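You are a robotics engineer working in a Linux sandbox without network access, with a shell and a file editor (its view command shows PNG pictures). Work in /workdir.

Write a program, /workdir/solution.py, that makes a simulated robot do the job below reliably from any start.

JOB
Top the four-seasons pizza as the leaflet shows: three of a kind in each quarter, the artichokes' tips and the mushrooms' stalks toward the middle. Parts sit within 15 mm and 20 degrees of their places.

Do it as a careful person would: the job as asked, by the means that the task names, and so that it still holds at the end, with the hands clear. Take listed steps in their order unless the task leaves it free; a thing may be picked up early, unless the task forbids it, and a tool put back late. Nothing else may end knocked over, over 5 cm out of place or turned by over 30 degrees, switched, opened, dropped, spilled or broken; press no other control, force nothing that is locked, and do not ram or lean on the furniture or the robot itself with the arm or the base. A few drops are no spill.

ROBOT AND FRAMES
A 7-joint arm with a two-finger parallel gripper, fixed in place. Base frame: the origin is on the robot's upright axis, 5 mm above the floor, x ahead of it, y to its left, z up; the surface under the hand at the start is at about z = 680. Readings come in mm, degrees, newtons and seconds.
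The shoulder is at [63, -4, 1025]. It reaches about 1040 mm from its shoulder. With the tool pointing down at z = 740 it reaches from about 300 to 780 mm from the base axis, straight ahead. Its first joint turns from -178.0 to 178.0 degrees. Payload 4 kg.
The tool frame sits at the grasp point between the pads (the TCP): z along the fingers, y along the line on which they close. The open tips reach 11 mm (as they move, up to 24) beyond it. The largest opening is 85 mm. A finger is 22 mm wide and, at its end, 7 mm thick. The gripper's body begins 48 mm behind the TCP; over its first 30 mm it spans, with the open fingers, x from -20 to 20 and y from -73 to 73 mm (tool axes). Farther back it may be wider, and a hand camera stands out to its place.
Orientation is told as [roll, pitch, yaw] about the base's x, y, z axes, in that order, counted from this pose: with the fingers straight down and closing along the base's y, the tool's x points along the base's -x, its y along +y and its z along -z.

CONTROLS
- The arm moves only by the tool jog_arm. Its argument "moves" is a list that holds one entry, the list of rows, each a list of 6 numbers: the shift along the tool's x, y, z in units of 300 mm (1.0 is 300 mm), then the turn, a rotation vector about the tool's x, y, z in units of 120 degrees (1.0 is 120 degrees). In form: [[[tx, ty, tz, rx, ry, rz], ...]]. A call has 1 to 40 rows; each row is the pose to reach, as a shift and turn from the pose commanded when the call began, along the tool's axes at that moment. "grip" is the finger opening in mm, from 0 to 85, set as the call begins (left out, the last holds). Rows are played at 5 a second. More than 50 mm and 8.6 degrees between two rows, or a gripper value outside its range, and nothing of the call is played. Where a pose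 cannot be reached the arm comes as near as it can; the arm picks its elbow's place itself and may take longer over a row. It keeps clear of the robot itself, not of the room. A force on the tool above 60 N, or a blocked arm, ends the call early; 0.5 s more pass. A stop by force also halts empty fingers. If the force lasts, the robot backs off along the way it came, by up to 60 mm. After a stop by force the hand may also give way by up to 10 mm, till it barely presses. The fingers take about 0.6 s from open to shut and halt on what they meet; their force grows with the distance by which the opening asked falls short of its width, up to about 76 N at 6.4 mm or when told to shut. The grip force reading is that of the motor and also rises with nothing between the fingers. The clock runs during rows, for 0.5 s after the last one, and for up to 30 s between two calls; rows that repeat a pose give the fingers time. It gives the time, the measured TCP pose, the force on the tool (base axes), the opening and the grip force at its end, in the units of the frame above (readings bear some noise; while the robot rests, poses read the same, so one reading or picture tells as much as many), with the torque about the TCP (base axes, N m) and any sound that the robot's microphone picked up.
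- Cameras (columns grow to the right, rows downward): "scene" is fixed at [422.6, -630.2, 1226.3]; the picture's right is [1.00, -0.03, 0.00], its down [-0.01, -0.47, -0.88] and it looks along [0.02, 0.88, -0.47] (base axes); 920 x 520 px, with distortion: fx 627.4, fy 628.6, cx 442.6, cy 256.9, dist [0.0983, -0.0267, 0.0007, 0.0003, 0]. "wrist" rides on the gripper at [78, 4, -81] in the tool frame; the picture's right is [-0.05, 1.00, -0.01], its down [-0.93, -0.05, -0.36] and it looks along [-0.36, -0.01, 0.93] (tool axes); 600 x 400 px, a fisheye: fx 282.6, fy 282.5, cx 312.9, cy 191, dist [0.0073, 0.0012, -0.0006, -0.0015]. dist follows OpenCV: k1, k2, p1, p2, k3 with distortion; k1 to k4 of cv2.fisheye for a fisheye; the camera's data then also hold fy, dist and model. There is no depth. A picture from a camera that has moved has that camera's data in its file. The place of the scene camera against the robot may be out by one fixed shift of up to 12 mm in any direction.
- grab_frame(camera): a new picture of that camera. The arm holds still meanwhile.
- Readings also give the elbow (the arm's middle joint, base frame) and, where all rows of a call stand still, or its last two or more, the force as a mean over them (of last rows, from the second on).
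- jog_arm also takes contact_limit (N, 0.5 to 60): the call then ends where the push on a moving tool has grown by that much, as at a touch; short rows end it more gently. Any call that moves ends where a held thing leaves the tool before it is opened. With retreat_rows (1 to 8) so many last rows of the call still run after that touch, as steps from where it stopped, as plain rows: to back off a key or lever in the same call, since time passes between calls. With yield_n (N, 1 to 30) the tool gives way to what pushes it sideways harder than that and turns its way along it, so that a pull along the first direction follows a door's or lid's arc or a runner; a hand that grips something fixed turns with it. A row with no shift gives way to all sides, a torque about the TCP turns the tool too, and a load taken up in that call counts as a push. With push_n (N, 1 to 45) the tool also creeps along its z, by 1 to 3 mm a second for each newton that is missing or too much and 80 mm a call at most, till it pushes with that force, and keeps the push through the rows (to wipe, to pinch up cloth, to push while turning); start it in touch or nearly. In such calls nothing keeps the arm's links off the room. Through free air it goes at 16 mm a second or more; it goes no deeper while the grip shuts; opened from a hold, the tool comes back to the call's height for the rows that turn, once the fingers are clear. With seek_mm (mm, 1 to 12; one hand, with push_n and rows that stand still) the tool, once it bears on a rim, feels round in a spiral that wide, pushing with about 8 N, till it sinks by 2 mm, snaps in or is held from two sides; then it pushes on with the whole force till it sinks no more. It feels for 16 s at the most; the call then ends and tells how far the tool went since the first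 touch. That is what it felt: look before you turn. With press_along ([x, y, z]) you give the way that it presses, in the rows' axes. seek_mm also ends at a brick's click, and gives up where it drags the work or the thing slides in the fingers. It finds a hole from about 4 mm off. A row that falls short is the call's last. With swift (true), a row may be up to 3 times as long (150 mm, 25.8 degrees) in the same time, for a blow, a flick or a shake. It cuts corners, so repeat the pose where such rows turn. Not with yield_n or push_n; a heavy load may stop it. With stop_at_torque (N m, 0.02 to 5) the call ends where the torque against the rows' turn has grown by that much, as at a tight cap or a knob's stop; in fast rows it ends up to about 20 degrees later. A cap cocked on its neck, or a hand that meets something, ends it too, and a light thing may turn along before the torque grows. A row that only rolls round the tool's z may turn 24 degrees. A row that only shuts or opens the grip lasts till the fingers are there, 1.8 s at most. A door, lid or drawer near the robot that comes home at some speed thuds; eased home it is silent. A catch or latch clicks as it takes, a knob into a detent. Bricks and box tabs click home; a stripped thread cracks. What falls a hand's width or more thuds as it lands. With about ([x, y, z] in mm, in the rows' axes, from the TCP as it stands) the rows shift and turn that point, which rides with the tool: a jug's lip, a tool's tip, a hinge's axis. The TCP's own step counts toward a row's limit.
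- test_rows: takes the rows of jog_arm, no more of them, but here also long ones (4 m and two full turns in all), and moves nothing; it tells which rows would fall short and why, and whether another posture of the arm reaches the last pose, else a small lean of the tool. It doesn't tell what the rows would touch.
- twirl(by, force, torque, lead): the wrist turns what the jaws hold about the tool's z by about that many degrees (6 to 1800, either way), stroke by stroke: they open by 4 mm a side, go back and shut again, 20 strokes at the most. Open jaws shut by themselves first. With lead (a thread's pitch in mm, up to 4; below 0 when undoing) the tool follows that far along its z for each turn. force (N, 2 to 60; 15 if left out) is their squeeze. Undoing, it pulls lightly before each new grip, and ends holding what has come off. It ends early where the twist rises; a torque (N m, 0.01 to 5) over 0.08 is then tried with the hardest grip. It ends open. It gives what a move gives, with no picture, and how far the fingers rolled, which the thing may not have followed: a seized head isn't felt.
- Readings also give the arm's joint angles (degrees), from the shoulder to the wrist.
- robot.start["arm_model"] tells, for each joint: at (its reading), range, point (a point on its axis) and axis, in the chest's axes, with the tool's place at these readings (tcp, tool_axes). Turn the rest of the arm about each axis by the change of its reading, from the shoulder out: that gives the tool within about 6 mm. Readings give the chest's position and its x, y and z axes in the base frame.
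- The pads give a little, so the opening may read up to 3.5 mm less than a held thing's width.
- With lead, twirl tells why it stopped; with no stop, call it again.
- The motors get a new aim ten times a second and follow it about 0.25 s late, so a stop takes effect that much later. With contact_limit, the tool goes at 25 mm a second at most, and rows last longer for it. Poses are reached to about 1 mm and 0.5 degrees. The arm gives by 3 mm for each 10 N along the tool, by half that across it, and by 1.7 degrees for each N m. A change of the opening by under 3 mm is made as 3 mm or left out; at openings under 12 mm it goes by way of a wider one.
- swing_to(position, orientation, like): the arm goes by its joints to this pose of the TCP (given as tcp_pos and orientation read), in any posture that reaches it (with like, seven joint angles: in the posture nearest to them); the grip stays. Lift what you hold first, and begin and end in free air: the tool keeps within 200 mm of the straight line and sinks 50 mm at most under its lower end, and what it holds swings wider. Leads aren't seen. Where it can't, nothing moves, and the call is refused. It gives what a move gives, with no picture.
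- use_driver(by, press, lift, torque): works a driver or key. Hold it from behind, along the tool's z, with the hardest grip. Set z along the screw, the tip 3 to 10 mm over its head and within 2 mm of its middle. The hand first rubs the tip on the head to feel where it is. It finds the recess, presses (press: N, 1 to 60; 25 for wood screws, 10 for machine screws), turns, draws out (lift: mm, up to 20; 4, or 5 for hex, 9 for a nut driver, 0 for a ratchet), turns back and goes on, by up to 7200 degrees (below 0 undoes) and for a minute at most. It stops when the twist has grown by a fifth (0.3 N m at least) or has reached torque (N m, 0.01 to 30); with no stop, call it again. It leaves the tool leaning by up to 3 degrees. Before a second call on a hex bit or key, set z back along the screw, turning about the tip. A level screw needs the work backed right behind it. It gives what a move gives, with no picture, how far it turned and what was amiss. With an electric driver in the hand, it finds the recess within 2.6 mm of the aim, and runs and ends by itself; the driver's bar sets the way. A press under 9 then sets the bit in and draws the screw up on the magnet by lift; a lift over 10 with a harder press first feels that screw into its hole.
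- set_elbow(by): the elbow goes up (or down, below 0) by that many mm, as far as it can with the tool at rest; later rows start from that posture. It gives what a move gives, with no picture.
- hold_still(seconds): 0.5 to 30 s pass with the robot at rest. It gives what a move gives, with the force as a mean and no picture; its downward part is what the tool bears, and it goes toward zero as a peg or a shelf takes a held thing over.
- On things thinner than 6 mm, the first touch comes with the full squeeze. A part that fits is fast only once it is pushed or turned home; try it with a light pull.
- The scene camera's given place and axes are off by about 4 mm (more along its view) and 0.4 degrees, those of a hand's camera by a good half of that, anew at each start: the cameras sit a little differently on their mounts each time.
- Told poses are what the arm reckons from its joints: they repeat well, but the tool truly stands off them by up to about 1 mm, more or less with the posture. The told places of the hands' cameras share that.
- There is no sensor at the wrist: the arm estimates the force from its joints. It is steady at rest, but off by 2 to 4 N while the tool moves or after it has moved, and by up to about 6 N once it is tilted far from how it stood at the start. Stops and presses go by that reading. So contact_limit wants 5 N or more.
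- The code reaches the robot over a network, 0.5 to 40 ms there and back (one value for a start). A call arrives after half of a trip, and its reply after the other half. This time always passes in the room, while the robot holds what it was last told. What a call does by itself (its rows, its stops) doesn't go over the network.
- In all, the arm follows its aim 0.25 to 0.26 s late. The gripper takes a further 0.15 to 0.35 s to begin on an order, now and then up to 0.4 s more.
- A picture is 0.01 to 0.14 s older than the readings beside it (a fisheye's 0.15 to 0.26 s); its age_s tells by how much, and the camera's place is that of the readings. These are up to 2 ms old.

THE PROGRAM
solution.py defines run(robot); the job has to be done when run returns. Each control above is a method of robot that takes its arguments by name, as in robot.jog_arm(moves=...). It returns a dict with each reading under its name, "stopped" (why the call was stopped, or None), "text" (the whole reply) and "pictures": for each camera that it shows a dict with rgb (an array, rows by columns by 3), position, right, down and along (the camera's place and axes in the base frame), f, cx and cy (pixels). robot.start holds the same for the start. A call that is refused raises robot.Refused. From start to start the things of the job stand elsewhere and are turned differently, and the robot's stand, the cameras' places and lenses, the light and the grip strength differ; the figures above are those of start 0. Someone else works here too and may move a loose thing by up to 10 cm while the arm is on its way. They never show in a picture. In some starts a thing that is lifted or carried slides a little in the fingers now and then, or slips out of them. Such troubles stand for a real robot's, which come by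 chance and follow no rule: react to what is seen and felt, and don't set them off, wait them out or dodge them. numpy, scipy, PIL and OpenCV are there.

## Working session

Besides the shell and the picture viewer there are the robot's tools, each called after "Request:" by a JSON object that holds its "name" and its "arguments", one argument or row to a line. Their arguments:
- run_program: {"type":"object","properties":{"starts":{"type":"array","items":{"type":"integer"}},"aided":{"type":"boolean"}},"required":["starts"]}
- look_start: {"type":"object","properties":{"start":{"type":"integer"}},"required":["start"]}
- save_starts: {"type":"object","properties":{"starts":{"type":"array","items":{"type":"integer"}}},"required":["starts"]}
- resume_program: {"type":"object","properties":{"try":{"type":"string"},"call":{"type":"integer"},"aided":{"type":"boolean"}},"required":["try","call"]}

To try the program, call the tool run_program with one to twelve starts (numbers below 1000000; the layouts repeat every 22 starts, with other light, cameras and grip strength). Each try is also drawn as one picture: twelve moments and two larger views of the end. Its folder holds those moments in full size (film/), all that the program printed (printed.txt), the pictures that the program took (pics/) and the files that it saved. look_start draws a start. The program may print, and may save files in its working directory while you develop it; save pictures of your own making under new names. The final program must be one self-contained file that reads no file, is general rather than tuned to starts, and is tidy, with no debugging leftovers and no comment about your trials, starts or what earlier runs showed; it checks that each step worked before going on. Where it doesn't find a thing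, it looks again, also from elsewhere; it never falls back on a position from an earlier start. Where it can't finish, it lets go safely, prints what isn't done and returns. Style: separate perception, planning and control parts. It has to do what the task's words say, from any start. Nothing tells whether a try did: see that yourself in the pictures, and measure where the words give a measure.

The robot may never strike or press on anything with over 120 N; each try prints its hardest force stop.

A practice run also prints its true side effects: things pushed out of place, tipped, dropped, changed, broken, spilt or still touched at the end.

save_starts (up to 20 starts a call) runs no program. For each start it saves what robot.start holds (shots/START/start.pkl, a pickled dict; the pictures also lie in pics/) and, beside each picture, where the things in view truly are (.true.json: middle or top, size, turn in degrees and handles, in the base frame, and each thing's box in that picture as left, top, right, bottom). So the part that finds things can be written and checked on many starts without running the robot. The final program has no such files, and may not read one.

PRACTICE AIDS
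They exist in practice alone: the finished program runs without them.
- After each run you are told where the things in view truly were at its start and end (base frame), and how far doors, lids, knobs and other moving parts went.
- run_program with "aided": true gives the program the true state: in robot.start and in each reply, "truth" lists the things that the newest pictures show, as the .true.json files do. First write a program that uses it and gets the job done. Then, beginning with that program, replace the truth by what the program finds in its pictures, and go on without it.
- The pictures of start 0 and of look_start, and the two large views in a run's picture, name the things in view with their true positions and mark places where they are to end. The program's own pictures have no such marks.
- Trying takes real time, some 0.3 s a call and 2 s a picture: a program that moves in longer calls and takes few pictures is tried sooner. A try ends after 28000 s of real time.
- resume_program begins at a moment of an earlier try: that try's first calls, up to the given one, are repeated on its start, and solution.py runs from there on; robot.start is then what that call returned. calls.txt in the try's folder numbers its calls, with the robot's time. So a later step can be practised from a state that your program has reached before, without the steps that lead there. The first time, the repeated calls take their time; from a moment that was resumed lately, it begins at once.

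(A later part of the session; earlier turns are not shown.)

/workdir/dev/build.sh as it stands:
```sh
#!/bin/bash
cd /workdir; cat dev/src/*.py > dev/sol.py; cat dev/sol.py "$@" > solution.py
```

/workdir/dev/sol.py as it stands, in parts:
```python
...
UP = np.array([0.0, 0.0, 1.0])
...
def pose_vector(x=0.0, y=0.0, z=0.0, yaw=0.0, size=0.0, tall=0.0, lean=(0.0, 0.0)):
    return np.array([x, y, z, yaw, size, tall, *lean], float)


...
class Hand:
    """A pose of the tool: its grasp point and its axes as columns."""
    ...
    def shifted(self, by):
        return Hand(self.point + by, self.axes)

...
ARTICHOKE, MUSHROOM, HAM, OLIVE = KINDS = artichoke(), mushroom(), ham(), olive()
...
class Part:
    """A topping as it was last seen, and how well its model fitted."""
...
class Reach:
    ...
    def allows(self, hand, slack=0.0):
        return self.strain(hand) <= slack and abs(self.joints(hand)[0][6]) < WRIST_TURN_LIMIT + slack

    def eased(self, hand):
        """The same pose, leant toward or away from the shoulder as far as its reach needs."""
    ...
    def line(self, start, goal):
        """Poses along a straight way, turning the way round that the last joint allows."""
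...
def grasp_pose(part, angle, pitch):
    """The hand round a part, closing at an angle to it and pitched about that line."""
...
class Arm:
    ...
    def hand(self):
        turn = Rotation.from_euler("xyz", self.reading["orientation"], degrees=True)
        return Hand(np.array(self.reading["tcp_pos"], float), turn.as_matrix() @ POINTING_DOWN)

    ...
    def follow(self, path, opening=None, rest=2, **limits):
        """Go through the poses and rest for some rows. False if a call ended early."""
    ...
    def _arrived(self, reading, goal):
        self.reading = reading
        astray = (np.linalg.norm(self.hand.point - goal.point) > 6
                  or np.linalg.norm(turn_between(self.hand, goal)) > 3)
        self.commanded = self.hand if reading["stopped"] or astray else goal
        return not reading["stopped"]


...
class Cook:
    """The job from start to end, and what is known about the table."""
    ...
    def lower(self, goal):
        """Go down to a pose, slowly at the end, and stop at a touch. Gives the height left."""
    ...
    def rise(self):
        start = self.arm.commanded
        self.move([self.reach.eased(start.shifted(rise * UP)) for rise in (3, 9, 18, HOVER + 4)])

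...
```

View /workdir/view/a.jpg

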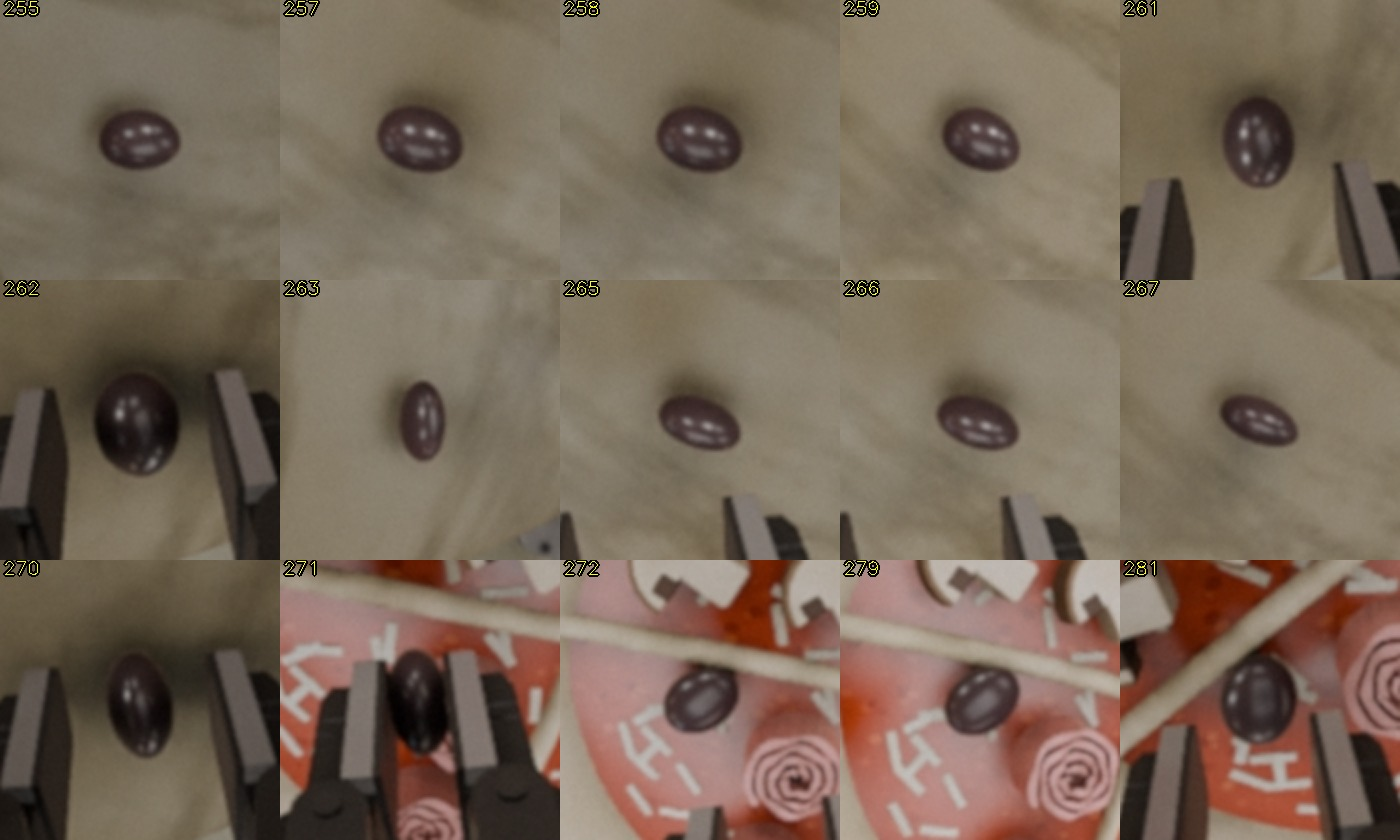

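```bash
cd /workdir && grep -E "'grip'|name" runs/006_start0/log.txt | cut -c1-150 | sed -n '8,60p'; cat runs/006_start0/printed.txt | tail -3; grep -n -E "^ *(6[0-9][0-9])" runs/009_start8/calls.txt | awk -F' ' '{print}' | grep -E " 8(1[5-9]|2[0-1])\." | cut -c1-330; head -3 runs/009_start8/calls.txt | cut -c1-200
```

```text
# wait {'grip': 36.0} [435.7, 370.4, 718.1] [-1.1, -1.2, 1.5] 35.5 0.0
# {'name': 'ham rose', 'centre': [436.0, 371.0, 699.0], 'size': [30.0, 30.0, 15.0], 'yaw': -89.0, 'tilt': 0, 'foot_top_z': [691.0, 706.0]}
# {'name': 'mushroom slice', 'centre': [217.0, 414.0, 686.0], 'size': [32.0, 35.0, 12.0], 'yaw': -35.0, 'tilt': 1, 'foot_top_z': [680.0, 692.0]}
# wait {'grip': 38.0} [217.1, 414.0, 707.2] [-0.8, 0.6, 1.0] 37.8 0.1
# wait {'grip': 35.0} [217.1, 414.0, 707.2] [-0.8, 0.6, 1.0] 34.9 0.5
# wait {'grip': 32.0} [217.0, 414.3, 707.6] [-0.7, 0.6, 1.6] 31.7 2.5
# wait {'grip': 29.0} [217.0, 414.3, 707.8] [-0.7, 0.4, 1.5] 29.4 5.2
# {'name': 'mushroom slice', 'centre': [217.0, 414.0, 745.0], 'size': [32.0, 35.0, 12.0], 'yaw': -35.0, 'tilt': 1, 'foot_top_z': [739.0, 751.0]}
# {'name': 'mushroom slice', 'centre': [536.0, 371.0, 739.0], 'size': [32.0, 35.0, 12.0], 'yaw': -88.0, 'tilt': 4, 'foot_top_z': [732.0, 746.0]}
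# wait {'grip': 41.0} [535.6, 370.3, 718.2] [-0.6, -0.9, 2.3] 40.6 0.1
# {'name': 'mushroom slice', 'centre': [536.0, 370.0, 697.0], 'size': [32.0, 35.0, 12.0], 'yaw': -88.0, 'tilt': 1, 'foot_top_z': [691.0, 703.0]}
# {'name': 'olive', 'centre': [496.0, -20.0, 689.0], 'size': [24.0, 17.0, 18.0], 'yaw': 141.0, 'tilt': 0, 'foot_top_z': [680.0, 698.0]}
# wait {'grip': 20.0} [495.8, -20.0, 706.3] [-1.5, 0.2, 0.9] 19.8 0.1
# wait {'grip': 17.0} [495.8, -20.0, 706.4] [-1.5, 0.2, 0.8] 17.3 0.0
# wait {'grip': 14.0} [495.8, -20.0, 706.4] [-1.5, 0.3, 1.0] 16.0 15.8
# wait {'grip': 11.0} [495.8, -20.0, 706.5] [-1.5, 0.3, 0.9] 14.7 33.1
# {'name': 'olive', 'centre': [496.0, -20.0, 748.0], 'size': [24.0, 17.0, 18.0], 'yaw': 141.0, 'tilt': 0, 'foot_top_z': [739.0, 757.0]}
# {'name': 'olive', 'centre': [435.0, 269.0, 744.0], 'size': [24.0, 17.0, 18.0], 'yaw': 90.0, 'tilt': 9, 'foot_top_z': [734.0, 755.0]}
# wait {'grip': 23.0} [436.8, 269.7, 716.2] [-0.5, -1.2, 2.0] 23.7 0.1
# {'name': 'olive', 'centre': [438.0, 269.0, 700.0], 'size': [24.0, 17.0, 18.0], 'yaw': 90.0, 'tilt': 0, 'foot_top_z': [691.0, 709.0]}
# {'name': 'artichoke quarter', 'centre': [165.0, 658.0, 686.0], 'size': [39.0, 25.0, 12.0], 'yaw': -177.0, 'tilt': 0, 'foot_top_z': [680.0, 692.0]}
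# wait {'grip': 28.0} [164.5, 658.1, 704.4] [-0.3, -0.4, 3.8] 28.5 0.1
# wait {'grip': 25.0} [164.7, 658.2, 705.6] [-0.1, -0.1, 2.6] 25.6 0.1
# wait {'grip': 22.0} [164.7, 658.1, 705.4] [-0.4, -0.4, 2.0] 24.3 16.2
# wait {'grip': 19.0} [164.8, 658.2, 705.4] [-0.3, -0.4, 2.0] 24.0 39.1
# {'name': 'artichoke quarter', 'centre': [165.0, 658.0, 747.0], 'size': [39.0, 25.0, 12.0], 'yaw': -177.0, 'tilt': 0, 'foot_top_z': [741.0, 753.0]}
# {'name': 'artichoke quarter', 'centre': [537.0, 270.0, 739.0], 'size': [39.0, 25.0, 12.0], 'yaw': 90.0, 'tilt': 0, 'foot_top_z': [733.0, 745.0]}
# wait {'grip': 31.0} [535.3, 270.9, 715.3] [-1.0, 0.5, 2.2] 30.7 0.1
# {'name': 'artichoke quarter', 'centre': [536.0, 271.0, 697.0], 'size': [39.0, 25.0, 12.0], 'yaw': 90.0, 'tilt': 0, 'foot_top_z': [691.0, 703.0]}
1 2.9 s jog_arm
2 5.3 s swing_to
3 5.4 s grab_frame
```

```bash
cd /workdir
cat > dev/hook_grip.py <<'E'
def run(robot):
    log=open('log.txt','w',buffering=1);c=Cook(robot);arm=c.arm;reach=c.reach
    T=robot.start['truth'];NAME={'artichoke quarter':ARTICHOKE,'mushroom slice':MUSHROOM,'ham rose':HAM,'olive':OLIVE}
    sz=[t for t in T if t['name']=='pizza base'][0]['size'][0]/290
    def cl(w):
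        ok=arm.follow([],w,rest=2);return f"{arm.opening-W:.1f}/{arm.grip_force}"+('' if ok else '!')
    for kind in (OLIVE,ARTICHOKE,HAM,MUSHROOM):
      P=[t for t in T if NAME.get(t['name']) is kind]
      for n,t in enumerate(P[:3 if kind is OLIVE else 2]):
        part=Part(kind,pose_vector(*t['centre'][:2],t['foot_top_z'][0]+.5,t['yaw'],sz,1),1)
        O=[grasp_pose(part,a+f,p) for a,_ in kind.grips for p in(0,10,-10,20,-20,30,-30) for f in(0,180)]
        O=[o for o in O if reach.allows(o[0]) and reach.allows(o[0].shifted(30*UP))]
        if not O:continue
        g,W=O[0];top=reach.eased(g.shifted(260*UP));h=arm.commanded
        up=reach.eased(Hand(np.r_[h.point[:2],top.point[2]],h.axes))
        arm.follow(reach.line(h,up)+reach.line(up,top),W+12)
        j=arm.joints;t0=arm.reading['time']
        if abs(j[2])>10:
            arm._arrived(robot.set_elbow(by=300),top);print('elbow',j,arm.joints,arm.reading['time']-t0,arm.reading['stopped'],np.round(arm.hand.point-top.point,1),file=log)
        arm.follow(reach.line(top,g.shifted(28*UP)));left=c.lower(g);out=[]
        static=n==1 and kind in(OLIVE,ARTICHOKE)
        for d in {OLIVE:(1,1.5,2,2.5,2.8,3.2,4,5,6,7,9),ARTICHOKE:(1,2,3,4,5,7,9),HAM:[(4.5,6.5)[n%2]]*2,MUSHROOM:[(6,9)[n%2]]*2}[kind]:
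            if static:cl(W-d+3.1)
            out.append(f"{d}:"+cl(W-d))
            if '!' in out[-1]:break
            cl(W+(6 if static else 13))
        cl(W+10);print(kind.name,n,'static' if static else 'dyn',round(W,1),round(left,1),' '.join(out),file=log)
        c.rise()
E
bash dev/build.sh dev/hook_grip.py
```

```text
(no output)
```

Request:
{"name": "run_program", "arguments": {
  "starts": [8,0,13,4],
  "aided": true
}}

```text
start 8: the program ran to its end; ended at 302 s after 177 calls; force stops 0; side effects: qs olive2 broken; picture: runs/010_start8/film.png
truly, at the start (base frame, mm): artichoke quarter middle [358.0, 474.0, 696.0], turned 98.0 degrees; artichoke quarter middle [503.0, 573.0, 692.0], turned -123.0 degrees; artichoke quarter middle [406.0, 528.0, 696.0], turned -104.0 degrees; mushroom slice middle [483.0, 8.0, 692.0], turned -136.0 degrees; mushroom slice middle [694.0, 140.0, 696.0], turned 146.0 degrees; mushroom slice middle [772.0, 202.0, 692.0], turned 95.0 degrees; ham rose middle [167.0, 639.0, 694.0], turned -7.0 degrees; ham rose middle [380.0, 629.0, 698.0], turned -153.0 degrees; ham rose middle [845.0, 148.0, 694.0], turned 17.0 degrees; olive middle [103.0, 598.0, 696.0], turned 12.0 degrees; olive middle [697.0, -141.0, 696.0], turned -51.0 degrees; olive middle [895.0, 24.0, 696.0], turned -84.0 degrees; pizza base middle [515.0, 293.0, 699.0], turned -21.0 degrees; pizza tin middle [515.0, 293.0, 694.0], turned -21.0 degrees; mushroom dish middle [646.0, 98.0, 692.0], turned -57.0 degrees; artichoke dish middle [377.0, 473.0, 692.0], turned -46.0 degrees
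truly, at the end (base frame, mm): artichoke quarter middle [359.0, 475.0, 696.0], turned 99.0 degrees; artichoke quarter middle [504.0, 573.0, 692.0], turned -124.0 degrees; artichoke quarter middle [406.0, 528.0, 696.0], turned -104.0 degrees; mushroom slice middle [483.0, 8.0, 692.0], turned -137.0 degrees; mushroom slice middle [695.0, 139.0, 696.0], turned 147.0 degrees; mushroom slice middle [772.0, 202.0, 692.0], turned 95.0 degrees; ham rose middle [167.0, 638.0, 694.0], turned -7.0 degrees; ham rose middle [314.0, 602.0, 698.0], turned -152.0 degrees; ham rose middle [845.0, 148.0, 694.0], turned 17.0 degrees; olive middle [103.0, 598.0, 696.0], turned 12.0 degrees; olive middle [696.0, -142.0, 696.0], turned -51.0 degrees; olive middle [895.0, 23.0, 696.0], turned -83.0 degrees; mushroom dish middle [646.0, 98.0, 692.0], turned -57.0 degrees; olive dish middle [717.0, -19.0, 692.0], turned -58.0 degrees; pizza base middle [515.0, 293.0, 699.0], turned -21.0 degrees; pizza tin middle [515.0, 293.0, 694.0], turned -21.0 degrees

start 0: the program ran to its end; ended at 276 s after 159 calls; force stops 0; side effects: qs ham1 broken; qs olive0 broken; qs olive2 broken; picture: runs/010_start0/film.png
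truly, at the start (base frame, mm): artichoke quarter middle [165.0, 658.0, 686.0], turned -177.0 degrees; artichoke quarter middle [777.0, 239.0, 686.0], turned 173.0 degrees; artichoke quarter middle [454.0, 690.0, 686.0], turned 10.0 degrees; mushroom slice middle [546.0, 87.0, 690.0], turned -70.0 degrees; mushroom slice middle [345.0, 620.0, 690.0], turned 133.0 degrees; mushroom slice middle [217.0, 414.0, 686.0], turned -35.0 degrees; ham rose middle [499.0, 590.0, 688.0], turned 61.0 degrees; ham rose middle [590.0, 131.0, 692.0], turned -80.0 degrees; ham rose middle [263.0, 618.0, 692.0], turned -31.0 degrees; olive middle [626.0, -107.0, 689.0], turned 114.0 degrees; olive middle [838.0, 166.0, 689.0], turned -148.0 degrees; olive middle [496.0, -20.0, 689.0], turned 141.0 degrees; pizza base middle [486.0, 320.0, 692.0], turned -90.0 degrees; pizza tin middle [486.0, 320.0, 687.0], turned -90.0 degrees; artichoke dish middle [362.0, 491.0, 687.0], turned -55.0 degrees; mushroom dish middle [605.0, 134.0, 687.0], turned -53.0 degrees
truly, at the end (base frame, mm): artichoke quarter middle [165.0, 658.0, 686.0], turned -177.0 degrees; artichoke quarter middle [777.0, 239.0, 686.0], turned 173.0 degrees; artichoke quarter middle [454.0, 690.0, 686.0], turned 10.0 degrees; mushroom slice middle [546.0, 87.0, 690.0], turned -70.0 degrees; mushroom slice middle [346.0, 620.0, 690.0], turned 132.0 degrees; mushroom slice middle [217.0, 414.0, 686.0], turned -35.0 degrees; ham rose middle [500.0, 589.0, 688.0], turned 61.0 degrees; ham rose middle [590.0, 131.0, 692.0], turned -79.0 degrees; ham rose middle [263.0, 618.0, 692.0], turned -31.0 degrees; olive middle [626.0, -107.0, 689.0], turned 114.0 degrees; olive middle [838.0, 166.0, 689.0], turned -149.0 degrees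; olive middle [496.0, -20.0, 689.0], turned 141.0 degrees; ham dish middle [285.0, 606.0, 687.0], turned -53.0 degrees; artichoke dish middle [362.0, 491.0, 687.0], turned -55.0 degrees; colour button middle [199.0, 759.0, 687.0], turned -34.0 degrees; drink can middle [567.0, 741.0, 734.0], turned 6.0 degrees

start 13: the program ran to its end; ended at 293 s after 162 calls; force stops 0; side effects: qs ham1 broken; picture: runs/010_start13/film.png
truly, at the start (base frame, mm): artichoke quarter middle [463.0, 553.0, 732.0], turned -126.0 degrees; artichoke quarter middle [269.0, 413.0, 736.0], turned -114.0 degrees; artichoke quarter middle [136.0, 408.0, 732.0], turned 173.0 degrees; mushroom slice middle [551.0, 55.0, 736.0], turned -64.0 degrees; mushroom slice middle [173.0, 587.0, 732.0], turned 71.0 degrees; mushroom slice middle [773.0, -84.0, 732.0], turned -71.0 degrees; ham rose middle [749.0, 153.0, 734.0], turned 41.0 degrees; ham rose middle [205.0, 315.0, 734.0], turned -145.0 degrees; ham rose middle [170.0, 516.0, 738.0], turned 135.0 degrees; olive middle [563.0, -189.0, 735.0], turned -32.0 degrees; olive middle [714.0, -40.0, 739.0], turned -130.0 degrees; olive middle [520.0, -48.0, 735.0], turned 38.0 degrees; mushroom dish middle [619.0, 86.0, 733.0], turned -61.0 degrees; olive dish middle [647.0, -63.0, 733.0], turned -56.0 degrees; pizza base middle [435.0, 243.0, 739.0], turned -112.0 degrees; pizza tin middle [435.0, 243.0, 733.0], turned -112.0 degrees
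truly, at the end (base frame, mm): artichoke quarter middle [463.0, 553.0, 732.0], turned -126.0 degrees; artichoke quarter middle [268.0, 413.0, 736.0], turned -113.0 degrees; artichoke quarter middle [136.0, 408.0, 732.0], turned 173.0 degrees; mushroom slice middle [551.0, 55.0, 736.0], turned -64.0 degrees; mushroom slice middle [174.0, 587.0, 732.0], turned 70.0 degrees; mushroom slice middle [773.0, -84.0, 732.0], turned -71.0 degrees; ham rose middle [714.0, 228.0, 734.0], turned 43.0 degrees; ham rose middle [206.0, 315.0, 734.0], turned -145.0 degrees; ham rose middle [170.0, 516.0, 738.0], turned 135.0 degrees; olive middle [563.0, -189.0, 735.0], turned -32.0 degrees; olive middle [713.0, -40.0, 739.0], turned -130.0 degrees; olive middle [520.0, -47.0, 735.0], turned 38.0 degrees; ham dish middle [249.0, 544.0, 733.0], turned -53.0 degrees; colour button middle [105.0, 704.0, 734.0], turned -69.0 degrees; artichoke dish middle [321.0, 453.0, 733.0], turned -54.0 degrees; drink can middle [233.0, 788.0, 782.0], turned 3.0 degrees

start 4: the program crashed; ended at 0 s after 0 calls; force stops 0; side effects: none; picture: runs/010_start4/film.png
truly, at the start (base frame, mm): artichoke quarter middle [91.0, 443.0, 718.0], turned -157.0 degrees; artichoke quarter middle [772.0, 222.0, 718.0], turned -41.0 degrees; artichoke quarter middle [809.0, 352.0, 718.0], turned 64.0 degrees; mushroom slice middle [743.0, 187.0, 717.0], turned -113.0 degrees; mushroom slice middle [520.0, 301.0, 721.0], turned -95.0 degrees; mushroom slice middle [679.0, 373.0, 717.0], turned 147.0 degrees; ham rose middle [266.0, 703.0, 720.0], turned -21.0 degrees; ham rose middle [-130.0, 636.0, 720.0], turned 47.0 degrees; ham rose middle [147.0, 820.0, 720.0], turned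 121.0 degrees; olive middle [517.0, 52.0, 725.0], turned -178.0 degrees; olive middle [-69.0, 576.0, 721.0], turned -170.0 degrees; olive middle [7.0, 480.0, 721.0], turned 79.0 degrees; olive dish middle [562.0, 118.0, 718.0], turned -37.0 degrees; mushroom dish middle [502.0, 263.0, 718.0], turned -58.0 degrees
truly, at the end (base frame, mm): artichoke quarter middle [91.0, 443.0, 718.0], turned -157.0 degrees; artichoke quarter middle [772.0, 222.0, 718.0], turned -41.0 degrees; artichoke quarter middle [809.0, 352.0, 718.0], turned 64.0 degrees; mushroom slice middle [743.0, 187.0, 717.0], turned -113.0 degrees; mushroom slice middle [520.0, 301.0, 721.0], turned -95.0 degrees; mushroom slice middle [679.0, 373.0, 717.0], turned 147.0 degrees; ham rose middle [266.0, 703.0, 720.0], turned -21.0 degrees; ham rose middle [-130.0, 636.0, 720.0], turned 47.0 degrees; ham rose middle [147.0, 820.0, 720.0], turned 121.0 degrees; olive middle [517.0, 52.0, 725.0], turned -178.0 degrees; olive middle [-69.0, 576.0, 721.0], turned -170.0 degrees; olive middle [7.0, 480.0, 721.0], turned 79.0 degrees; olive dish middle [562.0, 118.0, 718.0], turned -37.0 degrees; mushroom dish middle [502.0, 263.0, 718.0], turned -58.0 degrees
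Traceback (most recent call last):
  File "solution.py", line 1597, in run
    sz=[t for t in T if t['name']=='pizza base'][0]['size'][0]/290
       ~~~~~~~~~~~~~~~~~~~~~~~~~~~~~~~~~~~~~~~~~^^^
IndexError: list index out of range
```

```bash
cd /workdir; for s in 8 0 13 4; do echo == $s; grep -v elbow runs/010_start$s/log.txt; done; cat runs/010_start*/log.txt | grep elbow | head -8 | cut -c1-260
```

```text
== 8
olive 0 dyn 18.2 0.0 1:-0.5/2.8 1.5:-0.5/1.6 2:-1.1/2.7 2.5:-1.1/4.5 2.8:-1.1/5.2 3.2:-1.4/10.0 4:-1.4/11.7 5:-1.7/15.5 6:-2.3/16.4 7:-3.5/19.6 9:-4.7/25.9
olive 1 static 18.2 0.0 1:-0.5/0.1 1.5:-0.5/2.4 2:-1.1/4.5 2.5:-1.1/4.8 2.8:-1.1/5.6 3.2:-1.1/5.6 4:-1.4/13.5 5:-1.7/15.7 6:-2.3/16.6 7:-2.9/18.9 9:-4.1/23.8
olive 2 dyn 25.5 0.0 1:-0.3/1.4 1.5:-0.6/2.2 2:-1.2/4.3 2.5:-1.2/5.0 2.8:-1.2/5.5 3.2:-1.2/5.9 4:-1.5/9.3 5:-2.4/12.9 6:-3.0/15.3 7:-3.6/15.6 9:-5.1/20.9
artichoke 0 dyn 25.9 0.0 1:0.2/3.6 2:-0.4/9.0 3:-0.4/11.5 4:-0.7/16.4 5:-1.0/23.3 7:-1.0/31.6 9:-1.9/39.0
artichoke 1 static 25.9 0.0 1:0.2/5.7 2:-0.4/9.3 3:-0.4/10.8 4:-0.7/17.6 5:-1.0/24.1 7:-1.0/33.4 9:-2.2/36.4
ham rose 0 dyn 30.6 0.0 4.5:-3.0/5.1 4.5:-3.0/5.9
ham rose 1 dyn 30.6 0.0 6.5:-6.6/0.4 6.5:-6.6/0.1
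mushroom 0 dyn 35.7 0.0 6:-4.2/6.0 6:-4.2/6.4
mushroom 1 dyn 35.7 0.0 9:-6.6/10.7 9:-6.6/11.0
== 0
olive 0 dyn 17.2 0.0 1:-0.6/1.4 1.5:-0.6/4.1 2:-0.6/5.7 2.5:7.8/0.1!
olive 1 static 17.2 0.0 1:-0.6/4.7 1.5:-0.6/5.0 2:-0.6/6.3 2.5:-1.2/24.5 2.8:-0.9/14.6 3.2:-0.9/16.2 4:-1.2/24.1 5:-3.1/11.4 6:-3.1/17.4 7:-3.8/28.2 9:-3.8/40.0
olive 2 dyn 17.2 0.0 1:-0.6/2.0 1.5:-0.6/4.4 2:-0.9/6.0 2.5:-4.1/59.0 2.8:-2.5/0.0 3.2:-3.8/0.1 4:-3.8/2.8 5:-4.1/5.3 6:-4.1/11.1 7:-4.4/28.9 9:-4.4/34.4
artichoke 0 dyn 24.5 0.0 1:0.5/6.5 2:-0.2/12.0 3:-0.5/21.7 4:-0.5/27.8 5:-0.5/37.8 7:-0.8/45.8 9:-0.8/72.9
artichoke 1 static 24.5 0.0 1:-0.8/64.4 2:-0.2/12.2 3:-0.5/24.2 4:-0.5/32.2 5:-0.5/38.4 7:-0.8/47.1 9:-0.8/71.6
ham rose 0 dyn 29.0 0.0 4.5:-4.7/5.4 4.5:-4.0/4.2
ham rose 1 dyn 29.0 0.0 6.5:-6.6/0.1!
mushroom 0 dyn 33.9 0.0 6:-5.1/7.4 6:-5.1/8.0
mushroom 1 dyn 33.9 0.0 9:-8.3/9.6 9:-7.7/7.2
== 13
olive 0 dyn 19.2 0.0 1:-0.4/1.5 1.5:-0.4/3.4 2:6.9/0.1!
olive 1 static 19.2 0.0 1:-0.4/1.8 1.5:-0.4/3.5 2:-2.0/42.2 2.5:-1.0/4.9 2.8:-2.7/50.6 3.2:-2.0/4.8 4:-2.4/10.7 5:-2.4/11.6 6:-2.4/19.3 7:-2.7/24.9 9:-2.7/32.6
olive 2 dyn 19.2 0.0 1:-0.4/2.8 1.5:-0.4/4.2 2:-0.4/4.8 2.5:-1.0/4.9 2.8:-2.4/50.3 3.2:-2.0/35.1 4:-1.7/10.5 5:-2.0/18.1 6:-2.0/23.5 7:-2.0/28.3 9:-2.4/40.5
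artichoke 0 dyn 27.3 0.0 1:0.4/4.2 2:-0.2/8.0 3:-0.6/16.0 4:-0.9/18.4 5:-0.9/25.8 7:-0.9/31.6 9:-1.6/47.7
artichoke 1 static 27.3 0.0 1:-1.2/41.8 2:-0.2/7.8 3:-0.6/15.8 4:-0.9/22.0 5:-0.9/25.0 7:-1.2/36.4 9:-1.6/45.7
ham rose 0 dyn 32.2 0.0 4.5:-5.1/0.1 4.5:-5.1/0.0
ham rose 1 dyn 32.2 0.0 6.5:-5.5/0.1!
mushroom 0 dyn 37.6 4.3 6:-3.9/9.4 6:-3.6/8.8
mushroom 1 dyn 37.6 0.0 9:-5.6/14.8 9:-5.9/16.7
== 4
elbow [ 11.2  45.1  48.4  64.4 -32.3  83.1 -34.5] [  0.5  40.6  23.4  63.8 -15.3  78.4 -45.2] 1.6000000000000014 None [ 0.1  0.1 -0.2]
elbow [  8.5  21.6  15.9  94.9  -6.5  64.4 -29.8] [  8.5  21.6  15.9  94.9  -6.5  64.4 -29.8] 0.7999999999999972 None [ 0.2 -0.3 -0.2]
elbow [ -7.2  31.8 -29.   81.7  15.8  70.8  86.5] [ -1.2  30.  -18.5  82.1   9.9  69.6  91.4] 1.1999999999999886 None [-0.2 -0.  -0.1]
elbow [  67.6   58.5   12.4   24.9  -10.5   95.2 -109.2] [  67.6   58.4   12.4   25.   -10.5   95.1 -109.2] 0.8000000000000114 None [-0.1  0.1  0.8]
elbow [ -7.2  53.2 -15.7  28.6  12.9  97.1  49.5] [ -7.2  53.3 -15.7  28.6  12.9  97.1  49.4] 0.8000000000000007 None [-0.6 -0.1  0.3]
elbow [   8.4   23.    21.6   84.4   -8.8   74.4 -127.8] [   8.3   23.    21.6   84.4   -8.8   74.4 -127.8] 0.8999999999999915 None [-0.4  0.6  0.2]
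elbow [ 49.6  56.5 -22.5  24.4  19.6  94.6  -4.6] [52.1 55.5 -8.9 24.6  7.8 94.  -1.7] 1.3000000000000114 None [-0.2  0.7 -0.4]
elbow [ 53.4  23.9 -14.6  82.7   6.1  74.4  -2.4] [ 53.4  23.9 -14.6  82.7   6.1  74.4  -2.4] 0.8000000000000114 None [-0.1 -0.3 -0.8]
```

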